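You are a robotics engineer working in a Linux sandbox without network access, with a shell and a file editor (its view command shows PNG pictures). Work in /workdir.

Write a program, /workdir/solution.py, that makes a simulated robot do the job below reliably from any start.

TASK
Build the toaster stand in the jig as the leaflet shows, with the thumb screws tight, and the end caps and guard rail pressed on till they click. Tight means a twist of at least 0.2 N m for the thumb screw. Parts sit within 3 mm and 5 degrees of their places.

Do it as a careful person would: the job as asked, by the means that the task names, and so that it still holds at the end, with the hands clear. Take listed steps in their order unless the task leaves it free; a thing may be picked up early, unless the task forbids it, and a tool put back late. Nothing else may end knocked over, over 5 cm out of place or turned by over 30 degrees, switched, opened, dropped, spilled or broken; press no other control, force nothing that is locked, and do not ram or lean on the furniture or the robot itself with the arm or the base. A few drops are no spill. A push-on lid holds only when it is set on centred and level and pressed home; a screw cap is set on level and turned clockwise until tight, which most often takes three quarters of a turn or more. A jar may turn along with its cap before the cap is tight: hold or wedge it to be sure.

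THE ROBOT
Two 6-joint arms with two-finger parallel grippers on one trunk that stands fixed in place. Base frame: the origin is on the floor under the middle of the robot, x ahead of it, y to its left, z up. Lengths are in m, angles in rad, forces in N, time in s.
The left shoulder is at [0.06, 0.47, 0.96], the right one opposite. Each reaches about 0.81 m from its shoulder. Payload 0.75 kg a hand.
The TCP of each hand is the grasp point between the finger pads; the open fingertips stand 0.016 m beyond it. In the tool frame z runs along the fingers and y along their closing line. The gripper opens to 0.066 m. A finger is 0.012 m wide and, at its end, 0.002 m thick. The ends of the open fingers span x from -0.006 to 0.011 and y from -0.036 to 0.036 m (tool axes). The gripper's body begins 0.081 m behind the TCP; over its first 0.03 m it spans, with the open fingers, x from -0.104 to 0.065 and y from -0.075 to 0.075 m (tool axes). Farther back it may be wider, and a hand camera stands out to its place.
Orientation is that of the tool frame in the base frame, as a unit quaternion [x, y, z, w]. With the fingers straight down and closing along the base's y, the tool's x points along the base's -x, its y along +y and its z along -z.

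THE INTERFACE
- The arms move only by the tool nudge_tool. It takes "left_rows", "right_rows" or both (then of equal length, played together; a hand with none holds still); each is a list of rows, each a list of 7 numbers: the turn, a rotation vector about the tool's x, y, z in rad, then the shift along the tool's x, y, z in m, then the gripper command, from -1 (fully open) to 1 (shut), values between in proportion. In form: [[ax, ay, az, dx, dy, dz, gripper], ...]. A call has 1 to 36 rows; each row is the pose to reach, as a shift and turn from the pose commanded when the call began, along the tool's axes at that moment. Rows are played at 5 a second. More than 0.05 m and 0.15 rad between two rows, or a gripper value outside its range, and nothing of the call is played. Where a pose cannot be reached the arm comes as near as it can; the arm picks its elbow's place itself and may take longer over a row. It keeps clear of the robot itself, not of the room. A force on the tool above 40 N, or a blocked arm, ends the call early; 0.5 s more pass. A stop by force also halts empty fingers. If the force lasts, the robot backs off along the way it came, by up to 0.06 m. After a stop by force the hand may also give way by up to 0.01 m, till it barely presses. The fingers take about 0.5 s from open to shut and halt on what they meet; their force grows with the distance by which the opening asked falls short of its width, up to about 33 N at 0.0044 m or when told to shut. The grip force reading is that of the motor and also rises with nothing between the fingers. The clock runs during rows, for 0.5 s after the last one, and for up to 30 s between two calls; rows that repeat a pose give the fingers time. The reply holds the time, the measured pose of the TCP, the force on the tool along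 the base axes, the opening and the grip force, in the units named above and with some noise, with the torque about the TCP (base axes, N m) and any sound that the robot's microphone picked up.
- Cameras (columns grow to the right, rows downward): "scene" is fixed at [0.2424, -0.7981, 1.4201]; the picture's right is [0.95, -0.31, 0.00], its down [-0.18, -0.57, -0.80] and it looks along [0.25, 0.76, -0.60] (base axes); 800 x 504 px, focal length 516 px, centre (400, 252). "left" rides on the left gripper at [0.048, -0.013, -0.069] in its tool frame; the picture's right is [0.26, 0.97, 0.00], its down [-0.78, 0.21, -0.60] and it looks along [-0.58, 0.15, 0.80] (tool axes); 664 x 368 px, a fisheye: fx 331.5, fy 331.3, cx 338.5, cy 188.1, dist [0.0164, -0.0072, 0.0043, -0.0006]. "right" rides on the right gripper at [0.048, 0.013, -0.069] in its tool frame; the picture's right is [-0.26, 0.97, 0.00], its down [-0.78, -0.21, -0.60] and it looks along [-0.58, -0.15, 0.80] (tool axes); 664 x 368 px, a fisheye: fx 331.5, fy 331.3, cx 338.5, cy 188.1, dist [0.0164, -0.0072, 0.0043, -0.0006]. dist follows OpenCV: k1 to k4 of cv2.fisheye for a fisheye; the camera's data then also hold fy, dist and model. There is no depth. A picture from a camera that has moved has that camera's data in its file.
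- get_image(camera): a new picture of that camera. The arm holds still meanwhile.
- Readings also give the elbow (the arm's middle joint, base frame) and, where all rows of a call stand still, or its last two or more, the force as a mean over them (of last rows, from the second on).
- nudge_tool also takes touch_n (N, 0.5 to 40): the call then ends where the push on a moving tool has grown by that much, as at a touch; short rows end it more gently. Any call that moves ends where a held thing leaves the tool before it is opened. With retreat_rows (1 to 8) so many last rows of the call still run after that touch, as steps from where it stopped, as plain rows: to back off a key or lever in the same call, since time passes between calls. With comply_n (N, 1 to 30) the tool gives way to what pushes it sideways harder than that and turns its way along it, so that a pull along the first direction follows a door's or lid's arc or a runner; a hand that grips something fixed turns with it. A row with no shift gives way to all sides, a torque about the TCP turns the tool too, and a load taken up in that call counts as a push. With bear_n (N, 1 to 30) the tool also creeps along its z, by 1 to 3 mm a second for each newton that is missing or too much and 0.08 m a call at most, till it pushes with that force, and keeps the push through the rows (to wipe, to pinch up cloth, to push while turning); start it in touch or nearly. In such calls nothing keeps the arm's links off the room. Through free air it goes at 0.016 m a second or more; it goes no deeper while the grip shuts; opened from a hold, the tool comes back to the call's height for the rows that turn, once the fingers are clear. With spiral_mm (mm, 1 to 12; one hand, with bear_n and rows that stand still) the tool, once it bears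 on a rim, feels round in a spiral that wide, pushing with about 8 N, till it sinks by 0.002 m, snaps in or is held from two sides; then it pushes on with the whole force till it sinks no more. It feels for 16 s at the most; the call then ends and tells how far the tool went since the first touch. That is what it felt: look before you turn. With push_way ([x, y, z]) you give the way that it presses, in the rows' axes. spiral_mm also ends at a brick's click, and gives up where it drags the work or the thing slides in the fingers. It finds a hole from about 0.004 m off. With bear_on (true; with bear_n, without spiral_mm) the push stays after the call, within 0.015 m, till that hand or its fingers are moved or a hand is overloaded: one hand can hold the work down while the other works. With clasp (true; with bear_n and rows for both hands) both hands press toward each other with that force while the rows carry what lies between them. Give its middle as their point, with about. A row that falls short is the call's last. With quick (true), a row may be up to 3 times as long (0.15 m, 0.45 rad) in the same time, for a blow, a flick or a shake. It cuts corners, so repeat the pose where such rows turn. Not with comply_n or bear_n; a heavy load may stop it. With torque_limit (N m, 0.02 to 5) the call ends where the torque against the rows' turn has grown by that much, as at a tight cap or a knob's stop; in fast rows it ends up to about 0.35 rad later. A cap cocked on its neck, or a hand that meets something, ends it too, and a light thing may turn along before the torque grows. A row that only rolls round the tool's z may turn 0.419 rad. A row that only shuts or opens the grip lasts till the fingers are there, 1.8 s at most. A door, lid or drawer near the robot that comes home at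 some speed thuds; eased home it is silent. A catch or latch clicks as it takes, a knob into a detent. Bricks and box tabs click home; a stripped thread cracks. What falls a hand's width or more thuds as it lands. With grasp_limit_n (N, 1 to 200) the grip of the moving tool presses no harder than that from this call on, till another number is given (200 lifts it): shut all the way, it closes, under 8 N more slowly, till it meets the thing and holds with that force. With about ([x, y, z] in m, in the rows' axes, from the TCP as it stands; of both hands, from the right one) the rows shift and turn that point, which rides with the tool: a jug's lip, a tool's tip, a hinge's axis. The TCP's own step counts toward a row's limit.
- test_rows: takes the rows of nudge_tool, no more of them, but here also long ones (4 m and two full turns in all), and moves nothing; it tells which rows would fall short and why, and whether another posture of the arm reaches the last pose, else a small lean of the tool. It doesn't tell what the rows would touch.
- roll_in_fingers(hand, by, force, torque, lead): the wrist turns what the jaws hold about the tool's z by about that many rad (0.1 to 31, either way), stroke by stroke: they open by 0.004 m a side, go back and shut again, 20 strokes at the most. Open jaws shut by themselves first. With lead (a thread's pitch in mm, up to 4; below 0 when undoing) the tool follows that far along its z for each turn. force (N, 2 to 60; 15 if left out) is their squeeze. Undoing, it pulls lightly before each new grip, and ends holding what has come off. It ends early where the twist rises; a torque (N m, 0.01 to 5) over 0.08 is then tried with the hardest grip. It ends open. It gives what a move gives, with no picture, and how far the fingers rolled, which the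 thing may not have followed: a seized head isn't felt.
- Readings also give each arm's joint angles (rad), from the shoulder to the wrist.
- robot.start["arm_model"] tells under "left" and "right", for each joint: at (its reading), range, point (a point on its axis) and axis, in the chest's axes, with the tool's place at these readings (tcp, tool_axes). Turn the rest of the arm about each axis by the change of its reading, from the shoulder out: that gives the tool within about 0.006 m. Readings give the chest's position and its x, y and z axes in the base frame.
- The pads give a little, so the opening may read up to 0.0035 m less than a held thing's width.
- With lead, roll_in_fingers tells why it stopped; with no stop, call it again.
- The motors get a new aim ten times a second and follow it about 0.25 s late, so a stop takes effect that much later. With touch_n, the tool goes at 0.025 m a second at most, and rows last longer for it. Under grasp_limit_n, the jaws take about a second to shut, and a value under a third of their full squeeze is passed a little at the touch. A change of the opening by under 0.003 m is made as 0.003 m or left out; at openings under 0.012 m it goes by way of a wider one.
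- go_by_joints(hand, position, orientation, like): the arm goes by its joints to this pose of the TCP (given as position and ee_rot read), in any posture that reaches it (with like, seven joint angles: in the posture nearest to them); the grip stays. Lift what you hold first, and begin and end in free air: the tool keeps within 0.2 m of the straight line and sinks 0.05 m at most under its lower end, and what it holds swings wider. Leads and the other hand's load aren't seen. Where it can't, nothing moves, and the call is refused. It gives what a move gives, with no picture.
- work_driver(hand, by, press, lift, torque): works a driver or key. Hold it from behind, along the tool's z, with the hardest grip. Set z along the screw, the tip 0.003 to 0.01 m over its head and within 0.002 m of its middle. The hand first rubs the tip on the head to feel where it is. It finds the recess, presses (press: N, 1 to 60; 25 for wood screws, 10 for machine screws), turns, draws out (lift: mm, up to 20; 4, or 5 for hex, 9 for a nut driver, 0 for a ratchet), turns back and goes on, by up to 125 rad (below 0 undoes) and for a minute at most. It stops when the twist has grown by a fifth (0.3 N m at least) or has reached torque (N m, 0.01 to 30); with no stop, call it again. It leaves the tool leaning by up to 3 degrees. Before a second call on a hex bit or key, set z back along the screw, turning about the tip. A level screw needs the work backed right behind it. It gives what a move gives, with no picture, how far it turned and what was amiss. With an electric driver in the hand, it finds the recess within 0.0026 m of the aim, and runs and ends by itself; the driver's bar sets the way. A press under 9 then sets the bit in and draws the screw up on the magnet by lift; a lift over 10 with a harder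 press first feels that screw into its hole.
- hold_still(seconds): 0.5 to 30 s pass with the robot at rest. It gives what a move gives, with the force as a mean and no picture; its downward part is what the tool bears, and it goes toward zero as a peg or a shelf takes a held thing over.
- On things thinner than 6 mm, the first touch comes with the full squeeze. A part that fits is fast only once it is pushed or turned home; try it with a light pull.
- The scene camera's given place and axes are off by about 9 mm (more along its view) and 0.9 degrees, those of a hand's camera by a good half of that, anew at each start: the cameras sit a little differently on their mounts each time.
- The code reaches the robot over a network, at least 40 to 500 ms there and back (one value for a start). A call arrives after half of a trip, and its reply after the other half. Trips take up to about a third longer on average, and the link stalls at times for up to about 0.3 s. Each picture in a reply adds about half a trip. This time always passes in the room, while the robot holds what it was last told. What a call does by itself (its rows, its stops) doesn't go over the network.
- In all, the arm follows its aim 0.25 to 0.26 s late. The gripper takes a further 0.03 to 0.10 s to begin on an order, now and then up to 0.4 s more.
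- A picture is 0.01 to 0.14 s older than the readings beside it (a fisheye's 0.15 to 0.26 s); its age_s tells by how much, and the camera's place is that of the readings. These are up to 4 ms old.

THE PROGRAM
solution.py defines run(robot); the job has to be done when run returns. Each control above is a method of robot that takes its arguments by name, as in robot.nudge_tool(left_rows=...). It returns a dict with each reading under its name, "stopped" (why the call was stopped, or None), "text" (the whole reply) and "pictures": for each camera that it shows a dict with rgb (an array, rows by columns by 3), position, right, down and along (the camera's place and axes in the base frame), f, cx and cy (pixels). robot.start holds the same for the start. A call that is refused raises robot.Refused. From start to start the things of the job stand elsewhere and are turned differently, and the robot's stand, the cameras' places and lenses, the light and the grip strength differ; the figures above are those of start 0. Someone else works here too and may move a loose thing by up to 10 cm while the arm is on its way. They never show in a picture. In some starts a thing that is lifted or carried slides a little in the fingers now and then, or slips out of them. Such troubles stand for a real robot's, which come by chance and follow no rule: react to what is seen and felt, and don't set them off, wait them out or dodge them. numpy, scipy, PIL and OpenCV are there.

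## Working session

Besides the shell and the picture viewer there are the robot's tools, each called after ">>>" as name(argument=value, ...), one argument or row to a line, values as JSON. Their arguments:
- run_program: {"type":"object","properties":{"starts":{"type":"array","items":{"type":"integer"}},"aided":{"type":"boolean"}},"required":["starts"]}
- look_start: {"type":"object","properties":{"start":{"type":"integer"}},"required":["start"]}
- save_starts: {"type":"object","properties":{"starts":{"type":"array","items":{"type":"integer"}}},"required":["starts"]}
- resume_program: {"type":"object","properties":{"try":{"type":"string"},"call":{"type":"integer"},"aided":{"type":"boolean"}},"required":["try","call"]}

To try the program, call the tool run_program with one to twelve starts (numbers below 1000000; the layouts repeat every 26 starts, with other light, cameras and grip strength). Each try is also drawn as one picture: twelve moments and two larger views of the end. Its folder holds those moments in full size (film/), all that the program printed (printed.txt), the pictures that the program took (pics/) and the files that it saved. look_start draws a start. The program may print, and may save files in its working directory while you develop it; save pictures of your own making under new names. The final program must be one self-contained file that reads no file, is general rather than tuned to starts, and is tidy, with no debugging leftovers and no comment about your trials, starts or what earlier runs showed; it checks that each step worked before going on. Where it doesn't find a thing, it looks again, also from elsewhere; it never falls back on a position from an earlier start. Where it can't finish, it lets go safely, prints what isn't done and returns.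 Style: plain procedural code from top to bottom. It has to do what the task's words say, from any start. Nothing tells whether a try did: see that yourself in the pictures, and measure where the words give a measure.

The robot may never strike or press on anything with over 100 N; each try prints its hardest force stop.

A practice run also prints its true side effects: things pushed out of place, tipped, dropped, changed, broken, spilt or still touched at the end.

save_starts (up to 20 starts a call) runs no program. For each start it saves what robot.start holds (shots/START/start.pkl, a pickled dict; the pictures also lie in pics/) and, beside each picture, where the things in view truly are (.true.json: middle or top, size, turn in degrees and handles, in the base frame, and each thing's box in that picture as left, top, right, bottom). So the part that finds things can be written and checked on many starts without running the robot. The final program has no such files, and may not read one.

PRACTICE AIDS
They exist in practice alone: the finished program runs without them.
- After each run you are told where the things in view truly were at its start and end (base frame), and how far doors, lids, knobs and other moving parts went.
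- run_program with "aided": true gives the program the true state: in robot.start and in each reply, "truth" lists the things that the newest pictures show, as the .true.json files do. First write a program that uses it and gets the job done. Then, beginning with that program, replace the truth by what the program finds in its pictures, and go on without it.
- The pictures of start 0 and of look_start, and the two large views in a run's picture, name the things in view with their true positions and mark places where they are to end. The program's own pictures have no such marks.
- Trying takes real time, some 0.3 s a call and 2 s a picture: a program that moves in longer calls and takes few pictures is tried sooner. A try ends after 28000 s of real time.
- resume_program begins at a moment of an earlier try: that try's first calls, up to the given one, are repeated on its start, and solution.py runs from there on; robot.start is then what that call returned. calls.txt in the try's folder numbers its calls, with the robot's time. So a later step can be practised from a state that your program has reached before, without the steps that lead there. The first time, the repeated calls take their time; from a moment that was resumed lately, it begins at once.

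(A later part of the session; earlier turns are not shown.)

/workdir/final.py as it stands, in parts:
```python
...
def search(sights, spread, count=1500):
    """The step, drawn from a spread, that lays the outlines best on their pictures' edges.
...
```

View /workdir/v/c.png

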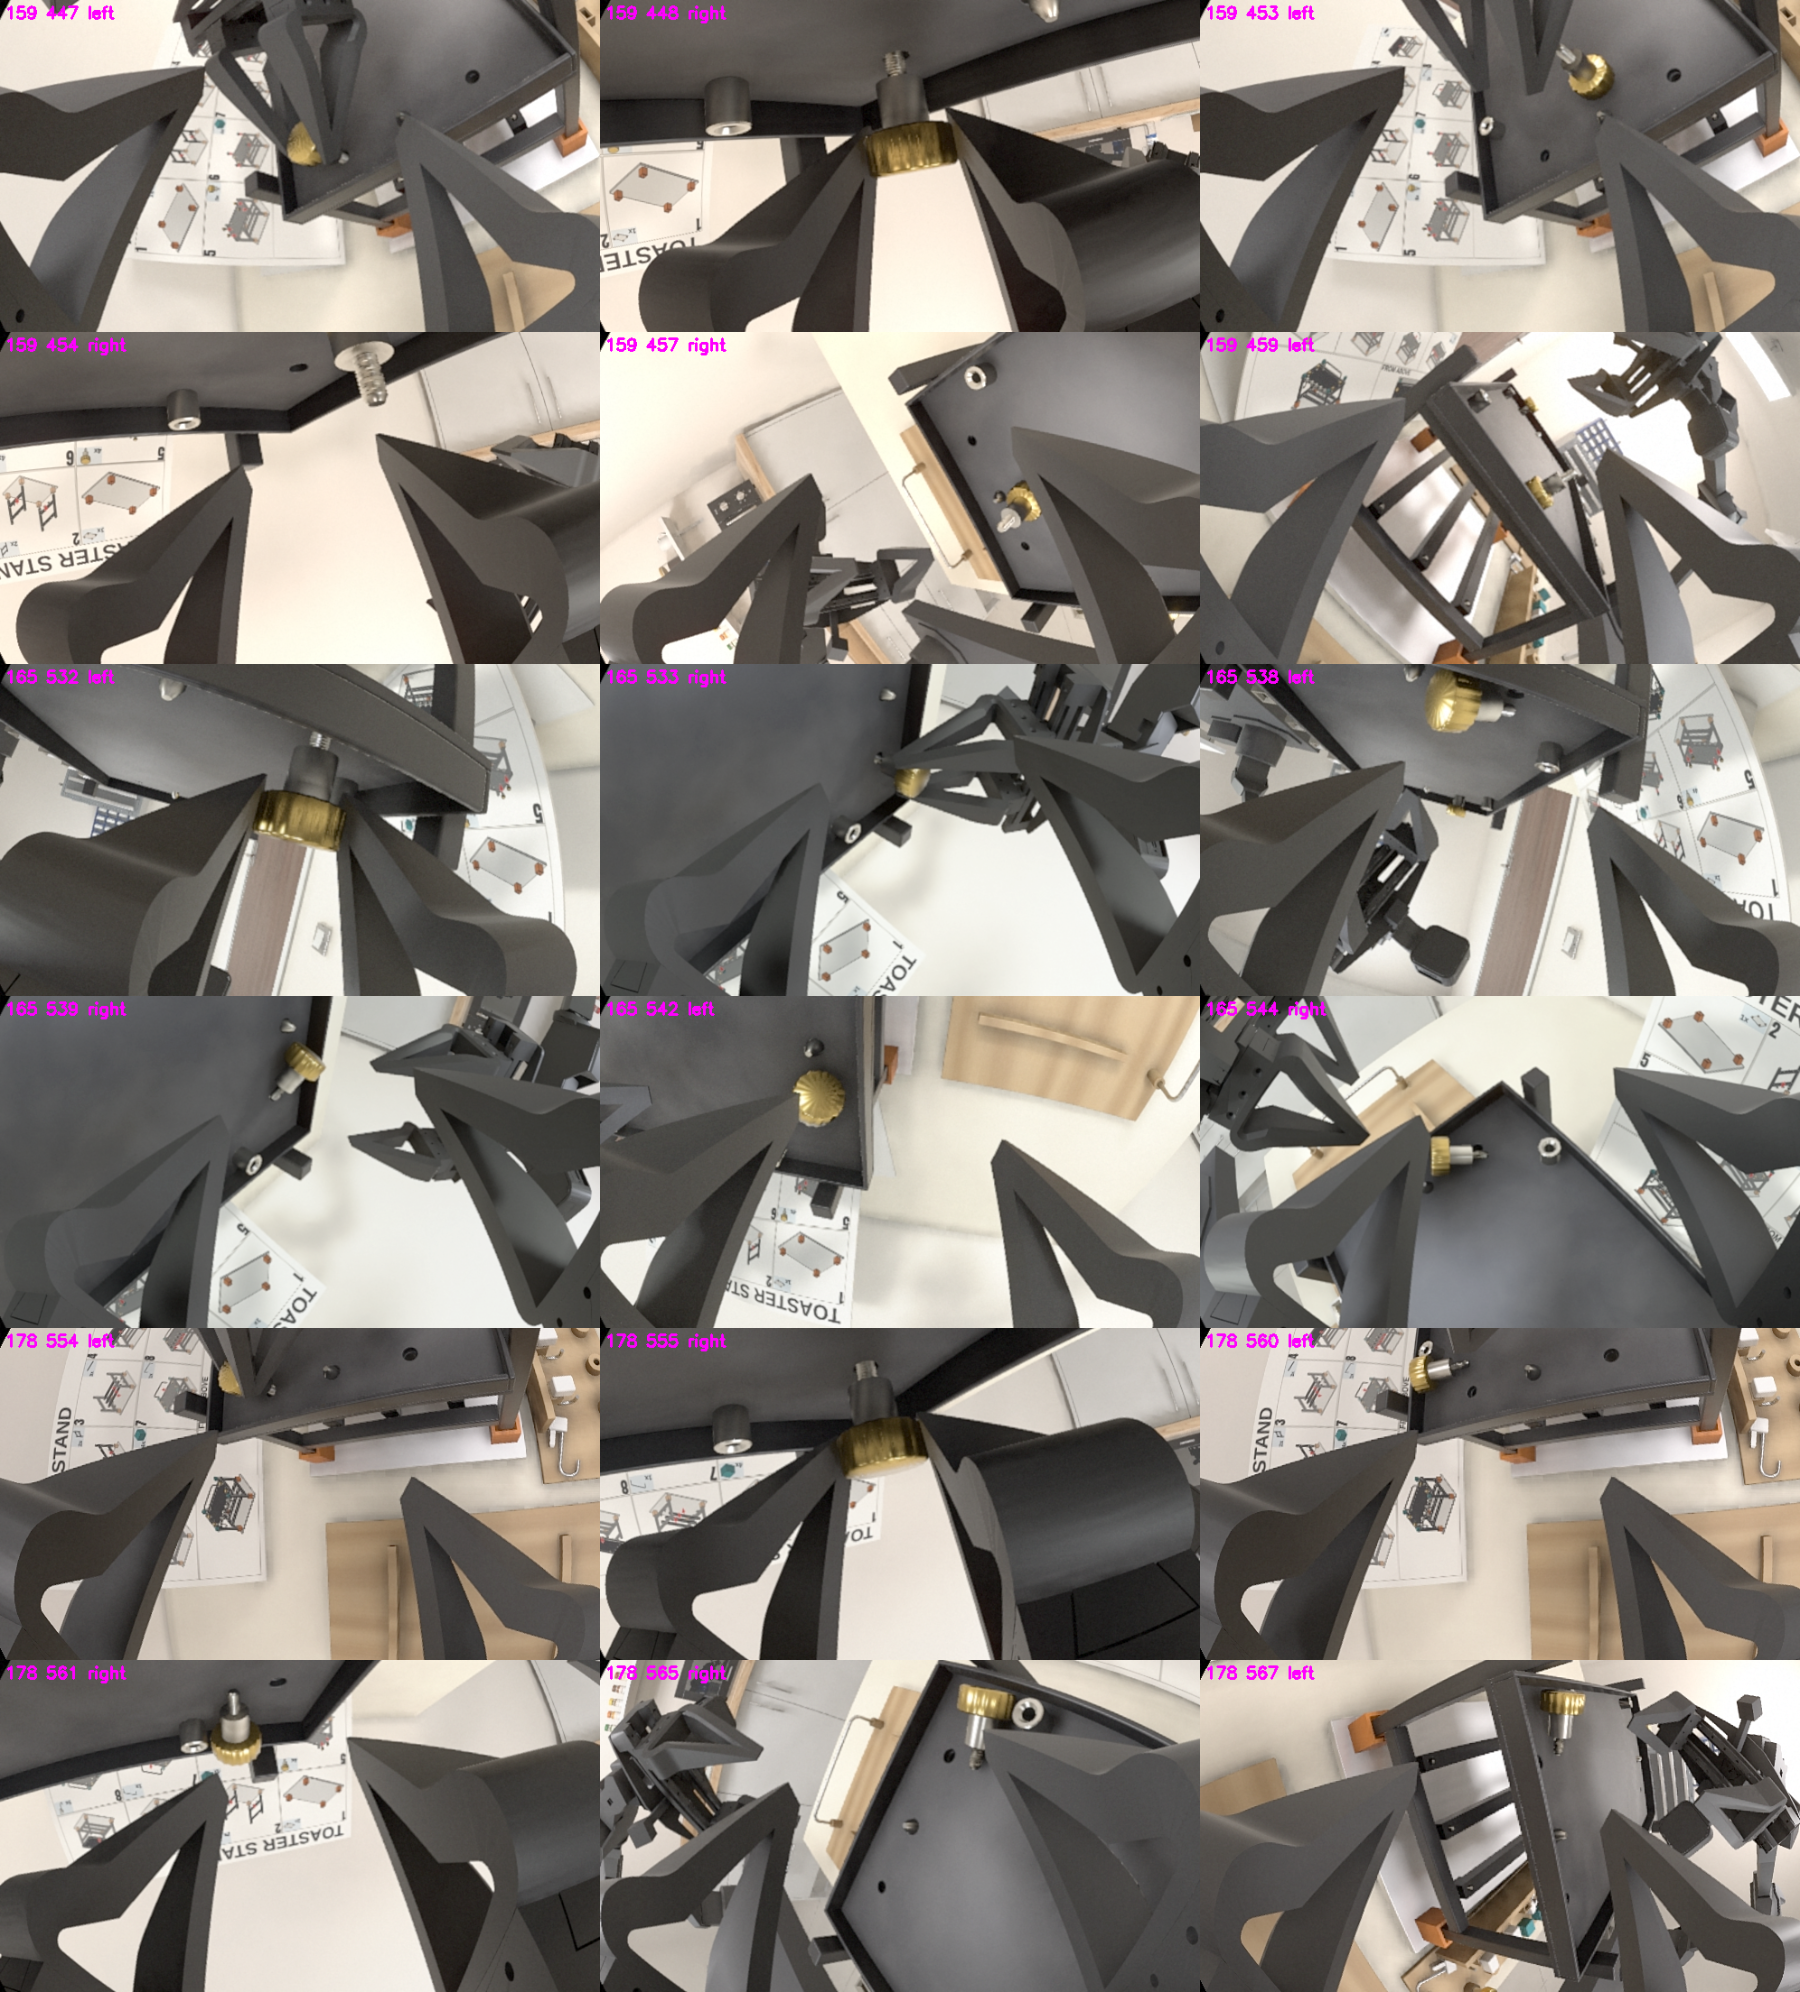

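```bash
cd /workdir && cat src/k_seats.py | head -90; cat > t98.py <<'E'
import re,os,sys
rows=[]
for run in sorted(os.listdir('runs')):
    if run[:3] not in sys.argv[1:]: continue
    L=open(f'runs/{run}/log.txt').read().split('\n');plan=None
    for l in L:
        w=l.split()
        if len(w)<3: continue
        if w[2]=='PLAN': plan=l if 'screw' in w[3:4] and 'direct' in l else None;sk=[];held=None
        elif plan and w[2]=='sink': sk.append((w[3],w[5],w[6]))
        elif plan and w[2]=='held' and w[3]!='far': held=l
        elif plan and w[2]=='seen':
            rows.append((w[-1],run[2:3]+run[9:],w[0],re.search(r'-> (\w t\d+ az-?\d+)',plan).group(1),' '.join(w[3:5]),sk[-2:]));plan=None
print(len(rows))
for r in sorted(rows,key=lambda r:(r[0],-float(r[5][-1][1])))[:45]: print(*r)
import numpy as np
print(np.percentile([float(r[5][-1][1]) for r in rows if r[0]=='True'],[0,10,25,50,75,90,100]))
E
python t98.py 034 035 038 039 044
```

```text
# ---------------------------------------------------------------- where the parts belong

# For each kind: how deep it sinks from first touch to its seat, and the points of it that have to find their holes.
DEPTHS = {"frame": 0.036, "brace": 0.018, "shelf": 0.035, "screw": 0.012, "cap": 0.01, "rail": 0.014, "hook": 0.0165}
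TIPS = {"frame": [(x * POST_X, 0, 0) for x in SIDES], "brace": [(x * 120, 0, -7.5) for x in SIDES],
        "shelf": [(0, y * FRAME_Y, 0) for y in SIDES], "screw": [(0, 0, -12)], "cap": oblong(0, 0, 8, 8, 0),
        "rail": [(x * BUSH_Y, 0, 0) for x in SIDES], "hook": oblong(0, 0, 2.7, 5.1, -16.5)}
HOOK_POINTS = np.array([(-14, 0, 7), (-13, 0, -12), (-21, 0, -42), (-31, 0, -25)]) * MM
RESTING = {"screw": 0.006, "cap": 0.001, "rail": 0.001}
TURNS = {"brace": 2, "rail": 2, "cap": 4, "screw": 24}


def hover_of(kind):
    """How high over its seat a part is first brought; the shelf's far side may droop."""
    return DEPTHS[kind] + (0.04 if kind == "shelf" else 0.012)


def tips_of(kind):
    return np.multiply(TIPS[kind], MM)


def ends_of(kind, T):
    """For each tip of a long part at a pose, some points from there upward."""
    return [tip + np.outer((0.003, 0.015, 0.03), Z) for tip in carry(T, tips_of(kind))]


def seat(kind, name, base, at, yaw=0):
    """A place for a part on a base thing, in mm and degrees."""
    return Record(kind=kind, name=name, base=base, pose=pose(np.multiply(at, MM), turn(yaw * DEG * Z)), thing=None, pins=None,
                  turns=0, fast=False, turned=0.0, rest=RESTING.get(kind, 0.0) * ("tray" not in base.kind))


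def mounted(kind):
    return [each.thing for each in world.seats if each.kind == kind and each.thing]


def seats_for(kind):
    """The places of one step of the leaflet, the farthest from the robot first."""
    jig, names = things_of("jig")[0], {-1: "right", 1: "left"}
    if kind == "frame":
        return [seat(kind, f"{names[y]} side frame", jig, (0, y * FRAME_Y, 12), 90 + 90 * y) for y in (1, -1)]
    frames = sorted(mounted("frame"), key=lambda frame: place(frame)[1, 3])
    if kind == "brace":
        seats = [seat(kind, f"{name} cross brace", jig, (x, 0, 68.5), 90) for name, x in zip(("back", "middle", "front"), BRACE_X)]
        for each, x in zip(seats, BRACE_X):
            each.pins = [(frames[0], (x, 20, 56.5)), (frames[1], (-x, 20, 56.5))]
        return seats
    if kind == "shelf":
        seats = [seat(kind, "shelf", jig, (0, 0, 182))]
        seats[0].pins = [(frame, (0, 0, 170)) for frame in frames]
        return seats
    corners = [(x, y, f"{row} {names[y]}") for x, row in ((1, "back"), (-1, "front")) for y in SIDES]
    if kind == "cap":
        return [seat(kind, name + " end cap", frames[y > 0], (-y * x * POST_X, 0, 195)) for x, y, name in corners]
    shelf = mounted("shelf")[0]
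    if kind == "screw":
        return [seat(kind, name + " thumb screw", shelf, (x * SCREW_X, y * FRAME_Y, 4)) for x, y, name in corners]
    if kind == "rail":
        return [seat(kind, "guard rail", shelf, (BUSH_X, 0, 4), 90)]
    return [seat(kind, f"hook {k + 3}", shelf, (POCKET_X, k * POCKET_PITCH, 18)) for k in range(-2, 3)]


def goal_of(seat, turns=0):
    """The pose of a part in its seat; a part that spans the frames goes by where their pins truly are."""
    T = place(seat.base) @ seat.pose
    if seat.pins:
        a, b = (carry(place(frame), np.multiply(point, MM)) for frame, point in seat.pins)
        T = turned(pose((a + b) / 2, T[:3, :3]), np.cross(place(seat.base)[:3, 1], unit(b - a)))
    return T @ pose(R=turn(2 * np.pi * turns / TURNS.get(seat.kind, 1) * Z))


def ways_into(seats, cost=0.0):
    return [Record(pose=goal_of(seat, turns), seat=seat, turns=turns, cost=cost)
            for seat in seats for turns in range(TURNS.get(seat.kind, 1))]


def lodgings_for(thing, seats):
    """Other free places in which a part can be left standing, to be taken anew."""
    kind = thing.kind
    if thing.lodged or kind not in ("brace", *SMALL):
        return []
    places = [each for each in world.seats if each.kind == kind and not any(each is wanted for wanted in seats)]
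    if kind in ("screw", "hook"):
        places += [seat(kind, "place in the tray", tray, at) for tray in things_of("small tray") for at in TRAY_PLACES[kind][2]]
    others = [(other.form, place(other)) for other in world.things if other.kind in (kind, *SMALL) and other is not thing]
    return ways_into([each for each in places if gaps_to(placed_balls(goal_of(each), thing.form.balls), others).min() > 5 * MM], 0.5)


125
False 8114 394 r t21 az60 back right [('6.00', '9.40', '0.11'), ('3.00', '9.39', '0.42')]
False 8120 909 r t61 az90 front right [('6.00', '9.82', '0.92'), ('3.00', '9.23', '2.18')]
False 4159 459 r t53 az62 back left [('6.00', '8.20', '0.72'), ('3.00', '7.83', '1.32')]
False 4178 567 r t51 az43 back left [('6.00', '7.61', '0.20'), ('3.00', '7.65', '0.90')]
False 4165 544 l t49 az-77 back left [('6.00', '8.54', '0.09'), ('3.00', '7.40', '0.50')]
False 8120 441 r t42 az-44 back right [('6.00', '5.88', '1.10'), ('3.00', '6.20', '0.63')]
False 4172 716 r t29 az78 front right [('6.00', '9.32', '1.62'), ('3.00', '6.07', '1.79')]
True 9148 634 r t29 az92 front right [('6.00', '9.28', '0.50'), ('3.00', '8.95', '0.50')]
True 8116 975 r t68 az1 front left [('6.00', '10.3', '1.22'), ('3.00', '8.69', '1.22')]
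True 8120 1060 r t60 az0 front left [('6.00', '8.83', '1.59'), ('3.00', '8.69', '1.69')]
True 8120 754 r t52 az46 back left [('6.00', '8.63', '0.69'), ('3.00', '8.68', '0.82')]
True 4157 706 l t31 az-76 front left [('6.00', '8.23', '2.17'), ('3.00', '8.14', '2.38')]
True 4168 822 r t54 az53 back left [('6.00', '8.34', '0.32'), ('3.00', '8.09', '0.65')]
True 4169 462 l t51 az-60 back left [('6.00', '7.90', '1.45'), ('3.00', '8.05', '2.32')]
True 9112 389 r t40 az59 back right [('6.00', '7.68', '0.80'), ('3.00', '8.03', '1.77')]
True 4175 1041 l t60 az-65 front left [('6.00', '8.05', '0.43'), ('3.00', '8.03', '1.00')]
True 9147 832 l t60 az-75 front left [('6.00', '9.64', '1.17'), ('3.00', '7.66', '1.10')]
True 9112 917 r t54 az15 front left [('6.00', '7.37', '0.93'), ('3.00', '7.45', '1.07')]
True 4167 717 l t30 az-76 front left [('6.00', '9.00', '1.04'), ('3.00', '7.36', '1.33')]
True 4162 347 r t25 az61 back right [('6.00', '7.47', '0.25'), ('3.00', '7.06', '1.04')]
True 4169 377 r t52 az75 back right [('6.00', '7.97', '0.56'), ('3.00', '6.96', '1.44')]
True 9163 357 r t30 az74 back right [('6.00', '7.07', '1.09'), ('3.00', '6.95', '1.55')]
True 9140 678 r t54 az91 front left [('6.00', '7.60', '1.48'), ('3.00', '6.93', '1.49')]
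True 8120 972 r t69 az75 front right [('6.00', '8.67', '0.93'), ('3.00', '6.89', '0.98')]
True 9106 821 l t53 az-76 front left [('6.00', '9.37', '0.92'), ('3.00', '6.73', '0.69')]
True 9149 473 r t55 az59 back right [('6.00', '12.1', '2.52'), ('3.00', '6.67', '3.76')]
True 8123 475 r t51 az60 back right [('6.00', '7.58', '0.67'), ('3.00', '6.66', '0.44')]
True 9140 412 l t73 az-59 back left [('6.00', '6.53', '1.07'), ('3.00', '6.66', '1.34')]
True 4160 644 l t60 az-64 back left [('6.00', '11.1', '2.25'), ('3.00', '6.65', '1.51')]
True 4168 735 r t31 az53 back right [('6.00', '6.80', '0.65'), ('3.00', '6.64', '0.64')]
True 4160 963 l t39 az-79 front left [('6.00', '6.81', '0.82'), ('3.00', '6.62', '0.58')]
True 9147 690 r t20 az87 front right [('6.00', '7.33', '0.21'), ('3.00', '6.57', '0.93')]
True 9155 348 r t30 az60 back right [('6.00', '11.4', '2.46'), ('3.00', '6.48', '2.67')]
True 9150 735 r t38 az60 front left [('6.00', '7.90', '0.49'), ('3.00', '6.44', '0.86')]
True 9148 752 l t62 az-90 front left [('6.00', '6.47', '1.46'), ('3.00', '6.37', '1.40')]
True 8129 550 r t9 az77 front right [('6.00', '7.75', '1.17'), ('3.00', '6.32', '1.15')]
True 4162 454 r t55 az59 back left [('6.00', '8.36', '0.67'), ('3.00', '6.24', '0.42')]
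True 4175 940 r t30 az89 front right [('6.00', '12.3', '2.36'), ('3.00', '6.23', '3.10')]
True 8124 778 r t38 az74 front left [('6.00', '6.16', '0.68'), ('3.00', '6.22', '0.70')]
True 9112 505 l t58 az-46 back left [('6.00', '6.17', '1.63'), ('3.00', '6.22', '1.43')]
True 8129 454 l t52 az-75 back left [('6.00', '6.25', '1.45'), ('3.00', '6.21', '1.50')]
True 4161 392 r t53 az74 back right [('6.00', '12.0', '1.73'), ('3.00', '6.21', '2.47')]
True 4165 443 r t40 az73 back right [('6.00', '6.36', '0.94'), ('3.00', '6.18', '2.90')]
True 9147 548 r t53 az45 back left [('6.00', '7.09', '0.77'), ('3.00', '6.06', '1.38')]
True 4169 694 l t51 az-90 front left [('6.00', '10.9', '0.37'), ('3.00', '6.06', '0.36')]
[3.72   4.488  4.975  5.585  6.2375 7.15   8.95  ]
```

```bash
cd /workdir && cp -r src src_bak13 && wc -l src/*.py && df -h . | tail -1 && cat src/m_fasten.py
```

```text
   254 src/a_base.py
   136 src/b_forms.py
   255 src/c_vision.py
   125 src/d_arms.py
   355 src/e_world.py
   218 src/f_plan.py
   162 src/g_move.py
   118 src/h_look.py
   319 src/i_find.py
   380 src/j_grasp.py
    98 src/k_seats.py
   616 src/l_hands.py
   172 src/m_fasten.py
   381 src/z_job.py
  3589 total
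/dev/vda        252G   17G   65G  21% /


# ---------------------------------------------------------------- screws

KNOB, KNOB_MARGIN, STROKE_STEP, PITCH, TIGHT = 0.0252, 0.006, 6 * DEG, 0.001, 0.2


def screw_frame(seat):
    """The seat of a screw, with the base's axes as far as the shelf is level."""
    T = goal_of(seat)
    return pose(T[:3, 3], axes_from(T[:3, 2], Y))


def stroke_poses(seat, grip, angles, height):
    return np.array([screw_frame(seat) @ pose(height * Z, turn(angle * Z)) @ grip for angle in angles])


def stroke_costs(arm, tools, screw):
    """How hard it is to have the open hand at each of a row of poses on a knob."""
    gaps = room_gap(hand_at(arm, tools, np.full(len(tools), KNOB + 2 * KNOB_MARGIN)), obstacles([screw]))
    return reach_cost(arm, 0, tools, raised(tools, 0.006), backed(tools, 0.02)) + 2 * ramp(gaps, 7 * MM, 0) + 9 * (gaps < 2 * MM)


def stroke_plan(arm, seat):
    """The grip on a knob and the angles, clockwise, of the stroke that turns it fastest and with most ease."""
    angles, best = -np.arange(81) * STROKE_STEP, Record(merit=0)
    for grip, _, cost in pinches((0, 0, 21), X, -Z, KNOB / MM, range(-85, 86, 5), [7, 11]):
        tools = stroke_poses(seat, grip, angles, 0)
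        costs = stroke_costs(arm, tools, seat.thing) + cost
        swings = np.abs(np.diff(readings_for(arm, tools), axis=0)).max(1)
        for first in range(60):
            for last in range(first + 1, first + 21):
                if max(costs[first], costs[last]) > 5 or swings[last - 1] > 0.4:
                    break
                merit = (last - first) / (1 + costs[first:last + 1].max()) / (4 + 1.2 * np.maximum(swings[first:last], 0.15).sum())
                if merit > best.merit:
                    best = Record(merit=merit, arm=arm, grip=grip, angles=angles[first:last + 1])
    return best


def swing(arm, poses, grip):
    """Shut or open the fingers, then go briskly through some poses; gives the twist about the upright at the end."""
    arm.grip = grip
    aims = aims_for(arm, paced(arm, readings_for(arm, poses), 2))
    return play(arm, np.vstack([arm.aim, aims, aims[-1]]), free=grip < 1, quick=True)[arm.name + "_wrist_torque"][2]


def start_thread(arm, seat):
    """Turn a screw that has just been set in, as far as the hand comes with it."""
    axis = screw_frame(seat)
    tools = np.array([turned(arm.pose, -k * STROKE_STEP * axis[:3, 2], axis[:3, 3]) for k in range(21)])
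    q = readings_for(arm, tools)
    easy = (stroke_costs(arm, tools, arm.held) < 4) & (gap_between(arm, q) > 0.02)
    count = np.cumprod(easy[1:] & (np.abs(np.diff(q, axis=0)).max(1) < 0.4)).sum()
    if count:
        follow(arm, paced(arm, readings_for(arm, raised(tools[:count + 1], -2 * MM))), free=False)
    seat.turned = count * STROKE_STEP


def return_stroke(arm, poses):
    swing(arm, poses[::-1], grip_for(KNOB + 2 * KNOB_MARGIN))
    across, along = off_target(arm, poses[0], [PADS], poses[0][:3, 2])
    if across > 2 * MM or abs(along) > 2.5 * MM:
        approach(arm, poses[0], 0, 1.2 * MM)


def twist_borne(arm, poses):
    """The most twist that the shut fingers put on a knob, over what the same steps take with open fingers."""
    felt = []
    for grip in (arm.grip, 1.0):
        felt.append([swing(arm, poses[k:k + 2], grip) for k in range(len(poses) - 1)])
        return_stroke(arm, poses)
    trace("twists", np.array(felt) * 10)  #D
    return np.max(np.subtract(felt[1], felt[0]))


def tighten(seat):
    """Turn a screw stroke by stroke till it is down and the fingers, at their hardest grip, slip on its knob."""
    screw = seat.thing
    plan = max((stroke_plan(arm, seat) for arm in world.arms.values()), key=lambda each: each.merit)
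    if not plan.merit:
        raise Trouble("it is out of reach")
    arm, twists = plan.arm, []
    trace("stroke", arm.name, plan.merit, plan.angles[[0, -1]] / DEG, np.arccos(-plan.grip[2, 2]) / DEG)  #D

    def poses():
        return stroke_poses(seat, plan.grip, plan.angles, max(RESTING["screw"] - PITCH * seat.turned / (2 * np.pi), 0))

    if gap_between(arm, readings_for(arm, poses())).min() < FAR:
        park(other_arm(arm))
    arm.grip = grip_for(KNOB + 2 * KNOB_MARGIN)
    go_to(arm, backed(poses()[0], BACK_OFF))
    look_at(arm.name, screw)
    if not (approach(arm, poses()[0], 0.02, 1.5 * MM) and approach(arm, poses()[0], 0, 1.2 * MM)):
        let_go(arm, KNOB + 2 * KNOB_MARGIN)
        raise Trouble("the fingers do not get to its knob")
    down, twist = 2 * np.pi * RESTING["screw"] / PITCH, 0
    for last in max(seat.turned, down) + np.array([1.2, 2.5, 4, 7]):
        for _ in range(200):
            if seat.turned > last:
                break
            twists.append(swing(arm, raised(poses(), -1.5 * MM), 1.0))
            seat.turned += np.ptp(plan.angles)
            return_stroke(arm, poses())
            if len(twists) > 4 and min(twists[-2:]) > np.median(twists) + TIGHT:
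                break
        trace("turned", seat.turned / 2 / np.pi, np.array(twists[-8:]) * 10, np.median(twists or [0]))  #D
        twist = twist_borne(arm, poses()[:6])
        if twist > TIGHT + 0.03:
            break
    glide(arm, backed(arm.pose, BACK_OFF))
    unsettle_stand()
    set_place(screw, raised(goal_of(seat), 0.003), size_of(1, (0.5, 0.5, 3)), seat.base)
    for watcher, far in ((arm, 0.16), (other_arm(arm), 0.2), (arm, 0.25)):
        if go_to_see(watcher, carry(goal_of(seat), (0, 0, 0.014)), 0.1, far, [carry(goal_of(seat), (0, 0, 0.2))], 10 * DEG):
            view = look_at(watcher.name, screw)
            trace("down?", view.fits[screw.name], height_over(screw, goal_of(seat)) / MM, twist, snap(view))  #D
            if shows(view, screw) and height_over(screw, goal_of(seat)) < 1.5 * MM:
                break
    else:
        seat.turned = down * (1 - height_over(screw, goal_of(seat)) / RESTING["screw"])
        raise Trouble("it has not gone down")
    if twist < TIGHT:
        raise Trouble("it is not felt to be tight")
    seat.fast = True


# ---------------------------------------------------------------- push fits

def press(arm, point, forces):
    """Bear down on a point harder and harder till it clicks; the aims allow for the give of the joints."""
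    q, clicks, height = arm.q, world.clicks, arm.pose[2, 3]
    give = give_under(arm, -Z, point)
    for force in forces:
        aim = np.clip(aims_for(arm, q[None])[0] + force * give, LOW - 0.1, HIGH)
        reply = play(arm, np.linspace(arm.aim, aim, 4)[[1, 2, 3, 3]], free=False)
        rd(arm, "press %d sunk %.1f" % (force, (height - arm.pose[2, 3]) / MM))  #D
        if world.clicks > clicks or reply["stopped"] or arm.pose[2, 3] < height - 7 * MM:
            break
    follow(arm, [arm.q, arm.q], free=False)
    unsettle_stand()
    return world.clicks > clicks


def press_on_top(seat):
    """Press a part home with the tips of the shut fingers."""
    thing = seat.thing
    top = np.array([0, 0, thing.form.high[2]])
    azimuths = range(0, 180, 10) if seat.kind == "cap" else range(-40, 41, 10)
    tilts = range(-80, 81, 10) if seat.kind == "cap" else (-75, -65, -55, 55, 65, 75)
    tools = place(thing) @ [grip for a in azimuths for grip, _, _ in pinches(top / MM, turn(a * DEG * Z) @ X, -Z, 0, tilts, [12])]
    options = []
    for arm in world.arms.values():
        touching = tools.copy()
        for _ in range(12):
            touching[room_gap(hand_at(arm, touching, np.zeros(len(tools))), [(thing.form, place(thing))]) < 0, 2, 3] += MM
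        costs = reach_cost(arm, 0, touching, raised(touching, 0.02), raised(touching, -0.03)) + RANDOM.random(len(tools))
        costs += room_cost(arm, raised(touching, -2 * MM), np.full(len(tools), -2 * MARGINS[-1]), 0.02, obstacles([thing]))[0]
        options.append((costs.min(), arm, touching[costs.argmin()]))
    cost, arm, T = min(options, key=lambda option: option[0])
    if not np.isfinite(cost):
        raise Trouble("it is out of reach")
    arm.grip, grip = 1.0, inverse(place(thing)) @ T
    go_to(arm, raised(T, 0.02))
    look_at(arm.name, thing)
    T = place(thing) @ grip
    bring(arm, raised(T, 0.004), [PADS], -Z, 1.2 * MM, 3)
    glide(arm, raised(T, -0.003), speed=0.15, free=False)
    seat.fast = press(arm, carry(place(thing), top), (15, 22, 29, 35, 40))
    glide(arm, raised(T, 0.03), free=False)
    if not seat.fast:
        raise Trouble("it has not clicked")
```

```bash
cd /workdir && cat src/z_job.py
```

```text
# ---------------------------------------------------------------- the job

EASY_REACH, NEAR_HOME = 0.764, 0.042
FARTHEST_SLIDE = np.array([0.064, 0.056, 0])
LARGE = ((("shelf", "frame"), 0.22), (("frame tray", "shelf tray", "small tray"), 0.07), (("brace", "rail"), 0.08))


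def first_look():
    """Find the jig in the pictures of the start, or else in new ones; gives it and the pictures."""
    views = [picture_of(camera, world.robot.start) for camera in ("scene", *HANDS)]
    for view in views[1:]:
        measure_fingers(view)
    world.walls = [(shape([box(700, 0, 450, 900, 0, 1000 * TABLE + 230, "plain")]), np.eye(4))]
    for step in range(4):
        if jig_from(views) is not None:
            jig = add_thing("jig", jig_from(views), size_of((0.02, 0.02, 4), (20, 20, 0.1)))
            for view in views:
                take_sockets(view, jig)
            return jig, views
        for arm in world.arms.values():
            views += views_of(arm, (0.55, -0.15 * step * arm.sign, TABLE), 1, 0.35, 0.5, fit=False)
            park(arm)
        views.append(picture_of("scene"))
    raise Trouble("the jig is not to be seen")


def find_large(jig, views, fresh):
    """Get to know the arms' errors from the jig in fresh pictures, and find the large things in all of them."""
    shown = [take_sockets(view, jig) for view in fresh]
    for view in [fresh[k] for k in np.argsort(shown)[::-1] if shown[k]] + fresh:
        measure_things(view, world.things)
    x, y, _ = jig.pose[:3, 3]
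    for kinds, top in LARGE * 2:
        search_in(kinds, views, (0.22, y - 0.62, TABLE + 0.002), (x + 0.17, y + 0.62, TABLE + top), 0.005)


def find_small(jig, views):
    middle = jig.pose[:3, 3]
    search_in(["small tray"], views, middle + (-0.35, -0.25, 0.002), middle + (-0.06, 0.25, 0.07), 0.005)
    for kinds in (("cap", "screw"), ("hook",)):
        search_in(kinds, views, middle + (-0.33, -0.25, 0.002), middle + (-0.06, 0.25, 0.09), 0.0025)


def survey():
    """Look the table over, first from high above, and find the parts and their trays."""
    jig, _ = first_look()
    J, wide, close = jig.pose.copy(), [], []
    leaflet = (shape([box(300, 0, 140, 260, 0, 330, "plain")]), J)
    world.walls = [leaflet, (shape([box(0, 0, 400, 900, 0, 230, "plain")]), J)]
    park(world.arms["left"])
    for _ in range(3):
        fresh = []
        for arm in reversed(world.arms.values()):
            for spot, count in (((-0.03, 0, 0.02), 2), ((-0.09, -0.36 * arm.sign, 0.06), 3)):
                fresh += views_of(arm, carry(J, spot), count, 0.3, 0.42, wide, 50 * DEG, fit=False)
            park(arm)
        fresh.append(picture_of("scene"))
        wide += fresh
        find_large(jig, wide, fresh)
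        if not missing(kind for kinds, _ in LARGE for kind in kinds):
            break
    world.walls = [leaflet, (shape([box(-200, 0, 100, 220, 0, 65, "plain")]), J)]
    for ahead in (-0.2, -0.14):
        for arm in reversed(world.arms.values()):
            close += views_of(arm, carry(J, (ahead, -0.09 * arm.sign, 0.02)), 3, 0.19, 0.26, close, 55 * DEG)
            park(arm)
        find_small(jig, close + wide[:10])
        if not missing(SMALL):
            break
    world.walls, jig.home = [leaflet], jig.pose.copy()


def seek_round(kind, spot, count):
    """Look round a spot, on the shelf if that is there and on the table, for the missing things of a kind."""
    known, small, views, walls = len(things_of(kind)), kind in SMALL, [], world.walls
    reach, top, pitch = (0.15, 0.09, 0.0025) if small else (0.32, 0.24, 0.005)
    levels = [place(shelf)[2, 3] + 0.004 for shelf in things_of("shelf")
              if shelf.done and gap_to(np.array([[*spot[:2], place(shelf)[2, 3], 0]]), shelf.form, place(shelf))[0] < 0.01]
    for level in (*levels, TABLE):
        target = np.array([*spot[:2], level + 0.02])
        if not small:
            world.walls = walls + [(shape([box(0, 0, 220, 220, -20, 1000 * np.ptp(FORMS[kind].corners[:, 2]), "plain")]), pose(target))]
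        for arm in sorted(world.arms.values(), key=lambda arm: norm(arm.shoulder - target)):
            if len(views) < count and not arm.held:
                if not other_arm(arm).held:
                    park(other_arm(arm))
                views += views_of(arm, target, count - len(views), *((0.15, 0.25) if small else (0.3, 0.45)), views, 30 * DEG)
        world.walls = walls
        for view in views: snap(view)  #D
        if views:
            search_in([kind], views, target - (reach, reach, 0.018), target + (reach, reach, top), pitch)
        if len(things_of(kind)) > known:
            return True
        count += 3
    return False


def seek(kind, count=31):
    """Look at so many spots for a missing thing: where such things were lost or seemed to be, then all over the table."""
    J, spots = place(things_of("jig")[0]), []
    hints = world.lost[::-1] + sorted(world.hints, key=lambda hint: -hint.merit)
    for hint in (middle_of(FORMS[kind], hint.pose) for hint in hints if hint.kind == kind):
        if len(spots) < 3 and all(norm(hint - spot) > 0.05 for spot in spots):
            spots.append(hint)
    first, world.hints = spots[0] if spots else carry(J, (-0.15, 0, 0)), []
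    steps = itertools.product((-0.26, -0.14, 0.04, 0.22), np.arange(-3, 4) * 0.16) if kind in SMALL else [(-0.05, y) for y in (-0.35, 0, 0.35)]
    spots += sorted((carry(J, (x, y, 0)) for x, y in steps), key=lambda spot: norm((spot - first)[:2]))
    return any(seek_round(kind, spot, 4 if k < 3 else 3) for k, spot in enumerate(spots[:count]))


def mount(plan):
    """Set the held part into a seat and leave it there; it stays for good unless it is only lodged."""
    arm, seat, turns, clicks = plan.last.arm, plan.to.seat, plan.to.turns, world.clicks
    thing = arm.held
    set_in(arm, seat, turns)
    for_good = plan.way == "direct" or seat.kind == "cap" and world.clicks > clicks
    if for_good and seat.kind == "screw":
        start_thread(arm, seat)
    clicked = for_good and seat.kind in ("cap", "rail") and (world.clicks > clicks or press(arm, carry(arm.pose, PADS), (8, 14, 20, 26, 32)))
    if seat.kind == "rail" and not clicked and has_gone_astray(arm, seat, turns):
        lift_off(arm, seat, turns)
        raise Trouble("it has slid off its bushes")
    glide(arm, arm.pose, free=False)
    let_go(arm, arm.width + 2 * plan.last.margin, seat.base)
    seat.fast = clicked
    if clicked:
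        set_place(thing, goal_of(seat, turns), slack_of(thing, goal_of(seat, turns), 0.7), seat.base)
    elif not seen_in(arm, thing, seat, turns):
        raise Trouble("it is not in its seat")
    thing.lodged = True
    if for_good:
        note_seated(thing, seat, turns)


def note_seated(thing, seat, turns):
    seat.thing, seat.turns, seat.fast, thing.done = thing, turns, seat.fast or seat.kind not in RESTING, True
    attach(thing, seat.base)


def lies_on(thing, other):
    """Whether a loose part would be thrown off if the other one were lifted."""
    if thing is other or not all(lies_loose(each) and not each.done for each in (thing, other)):
        return False
    return gap_to(placed_balls(raised(place(other), 0.008), other.form.balls), thing.form, place(thing)).min() < -2.5 * MM


def unburden(kind):
    """Move a part that lies on one of this kind; False if there is none."""
    for thing in world.things:
        if thing.moves < 2 and any(lies_on(thing, other) for other in things_of(kind)):
            move_parts(thing.kind, [])
            thing.moves += 1
            return True
    return False


def lies_astray(thing):
    """Whether a loose part lies on another, where the stand would bar the way to it, or where the small tray may be pushed."""
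    middle = middle_of(thing.form, place(thing))
    if any(lies_on(thing, other) for other in world.things):
        return True
    if thing.kind == "brace":
        return thing.parent is None and (abs(carry(inverse(things_of("jig")[0].pose), middle)[:2]) < (0.17, 0.205)).all()
    spots, pushed = [carry(inverse(tray.pose), middle) / MM for tray in things_of("small tray")], farthest_post()[1] > 0.045
    return any(x > 88 or x > 55 and abs(y) > 178 or pushed and x < -28 and abs(y) < 185 for x, y, _ in spots)


def next_move(kind, seats, shunned):
    """The part that is easiest to move on, and the plan for it; a tight plan only if need be."""
    things = [arm.held for arm in world.arms.values() if arm.held]
    things = things or [each for each in things_of(kind) if not each.done and (seats or lies_astray(each) and each.moves < 2)]
    for world.boldness in (0, 0, 1, 2, 2):
        plans = [(plan_for(each, seats, shunned), each) for each in things]
        if any(plan for plan, _ in plans):
            return min([(plan, each) for plan, each in plans if plan], key=lambda pair: pair[0].cost)
    return None, None


def tell(name, trouble):
    """Print what has gone wrong with a part, but each thing only once."""
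    trace("TROUBLE", trouble)  #D
    if (line := f"{name}: {trouble}") not in world.told:
        world.told.append(line)
        print(line)


def take_leg(thing, plan):
    if plan.way == "draw":
        draw_forth(thing, plan.first)
    elif plan.way == "rake":
        rake(thing, plan)
    elif not in_hand(thing):
        pick_up(thing, plan.first)
    elif plan.way == "hand over":
        pass_over(thing, plan)
    elif plan.to.seat:
        mount(plan)
    else:
        put_down(plan.first.arm, plan.to.pose, plan.last.margin)


def move_parts(kind, seats):
    """Get one more part into one of these seats, or with no seats all stray parts onto their tray; False if none is seated."""
    shunned, troubles, in_vain, lost = [], 0, 0, len(world.lost)
    for _ in range(60):
        mark_point(kind)  #D
        plan, holders = None, [arm for arm in world.arms.values() if arm.held]
        try:
            if len(world.lost) > lost and not holders:
                seek_round(kind, middle_of(FORMS[kind], world.lost[-1].pose), 4)
                lost = len(world.lost)
            if seats and not holders and unburden(kind):
                continue
            for thing, goal in itertools.product(things_of(kind), ways_into(seats)):
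                if not thing.done and not in_hand(thing) and misfit(goal.seat, place(thing)) < 1:
                    note_seated(thing, goal.seat, min(ways_into([goal.seat]), key=lambda way: norm(way.pose - place(thing))).turns)
                    return True
            in_vain *= bool(holders)
            plan, thing = next_move(kind, seats, shunned) if in_vain < (3 if kind in SMALL else 5) else (None, None)
            trace("PLAN", *((thing.name, plan_text(thing, plan), world.boldness) if plan else ["none"]))  #D
            if plan:
                take_leg(thing, plan)
                if thing.done:
                    return True
            elif holders:
                set_aside(holders[0])
                in_vain = -1
                raise Trouble("it cannot be set in as it is held")
            elif missing([kind]) and seek(kind, 31 if seats else 7):
                lost = len(world.lost)
            else:
                break
        except Trouble as trouble:
            tell(seats[0].name if len(seats) == 1 else kind, trouble)
            troubles, in_vain = troubles + 1, in_vain + 1
            if plan and (not holders or plan.way == "hand over"):
                shunned.append(plan.last if holders else plan.first)
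            if troubles > 13:
                break
    return False


def try_thrice(name, action, *arguments):
    """Do something, up to three times if it goes wrong; False if it never works."""
    for _ in range(3):
        try:
            mark_point(action.__name__)  #D
            action(*arguments)
            return True
        except Trouble as trouble:
            tell(name, trouble)
    return False


def fasten(seat):
    return seat.fast or try_thrice(seat.name, tighten if seat.kind == "screw" else press_on_top, seat)


def draw_shelf():
    if missing(["shelf"]) and not seek("shelf"):
        raise Trouble("it is not to be seen")
    shelf = things_of("shelf")[0]
    for world.boldness in range(3):
        plan = drawing_plan(shelf, [place(shelf), drawn_forth(place(shelf))])
        if plan:
            trace("PLAN", plan_text(shelf, plan), world.boldness)  #D
            return draw_forth(shelf, plan.first)


def clear_the_way():
    """Move what the stand would bar the way to: the shelf is drawn forth, stray parts go back onto their trays."""
    try_thrice("shelf", draw_shelf)
    for kind in ("brace", *SMALL):
        move_parts(kind, [])


def way_from(point, arm):
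    return (true_shoulder(arm) - point) * (1, 1, 0)


def nearer_arm(point):
    return min(world.arms.values(), key=lambda arm: norm(way_from(point, arm)))


def farthest_post():
    """The post that is farthest from both arms, and by how much it is beyond easy reach."""
    posts = carry(things_of("jig")[0].pose, SOCKETS)
    distances = [norm(way_from(post, nearer_arm(post))) for post in posts]
    return posts[np.argmax(distances)], max(distances) - EASY_REACH


def bring_within_reach():
    """If a post is beyond easy reach, the nearer arm draws the jig toward itself; it may push the trays a little."""
    jig = things_of("jig")[0]
    arm = nearer_arm(jig.home[:3, 3])
    for _ in range(3):
        (post, excess), gone = farthest_post(), (jig.pose - jig.home)[:3, 3]
        way = unit(unit(way_from(post, arm)) + 2 * unit(jig.pose[:3, :3] @ (-POST_X, -arm.sign * FRAME_Y, 0)))
        shift = np.clip(gone + 1.2 * (norm(way_from(post, arm)) - EASY_REACH) * way, -FARTHEST_SLIDE, FARTHEST_SLIDE) - gone
        trace("excess", excess / MM, gone / MM, shift / MM)  #D
        if excess < 0.01 or norm(shift) < 0.005:
            return
        slide_jig(arm, shift)


def put_jig_back():
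    """Slide the jig back if it has been drawn far from its place; sideways alone, if that is enough."""
    jig = things_of("jig")[0]
    for shares in ((0, 0.9, 0), (0.3, 0.9, 0), (0.5, 0.9, 0), None):
        way = (jig.home - jig.pose)[:3, 3]
        trace("from home", way / MM, yaw_of(jig.pose) / DEG)  #D
        if norm(way) < NEAR_HOME:
            return
        if not shares:
            raise Trouble("it does not go back to its place")
        slide_jig(nearer_arm(jig.home[:3, 3]), way * shares)


def build():
    """Take the steps of the leaflet in their order, as far as they succeed."""
    for kind in DEPTHS:
        if not any(seat.kind == kind for seat in world.seats):
            world.seats += seats_for(kind)
        if kind in ("screw", "cap") and not mounted("rail"):
            try_thrice("jig", bring_within_reach)
        seats = [seat for seat in world.seats if seat.kind == kind]
        for _ in seats:
            free = [seat for seat in seats if not seat.thing]
            if free and not move_parts(kind, free if kind == "hook" else free[:1]):
                return False
            if not all(fasten(seat) for seat in seats if seat.thing):
                return False
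    return True


def inspect():
    """Look the finished stand over; a seat whose part is not in it counts as free again."""
    shelf, views = mounted("shelf")[0], []
    for arm in world.arms.values():
        views += views_of(arm, carry(place(shelf), (POCKET_X * MM, -0.05 * arm.sign, 0)), 1, 0.2, 0.3, lowest=20 * DEG)
        park(arm)
    for seat in [seat for seat in world.seats if seat.kind == "hook"]:
        thing = seat.thing
        if not any(shows(view, thing) and view.fits[thing.name][0] > 0.68 for view in views):
            arm = min(world.arms.values(), key=lambda arm: norm(arm.shoulder - place(thing)[:3, 3]))
            if not seen_in(arm, thing, seat, seat.turns):
                seat.thing, seat.fast, thing.done = None, False, False
    return all(seat.thing for seat in world.seats)


def stand_clear():
    for arm in [*world.arms.values()] * 2:
        try:
            if arm.held:
                set_aside(arm)
            park(arm)
        except Trouble as trouble:
            tell(f"{arm.name} hand", trouble)


def report():
    undone = [seat.name + (" (not fast)" if seat.thing else "") for seat in world.seats if not (seat.thing and seat.fast)]
    undone += [f"{kind} step" for kind in DEPTHS if not any(seat.kind == kind for seat in world.seats)]
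    print("Not done: " + ", ".join(undone) if undone else "The toaster stand is built.")


def run(robot):
    set_up(robot)
    try:
        survey()
        clear_the_way()
        for _ in range(3):
            if build() and inspect():
                break
        try_thrice("jig", put_jig_back)
    except Trouble as trouble:
        print(trouble)
    stand_clear()
    report()
```

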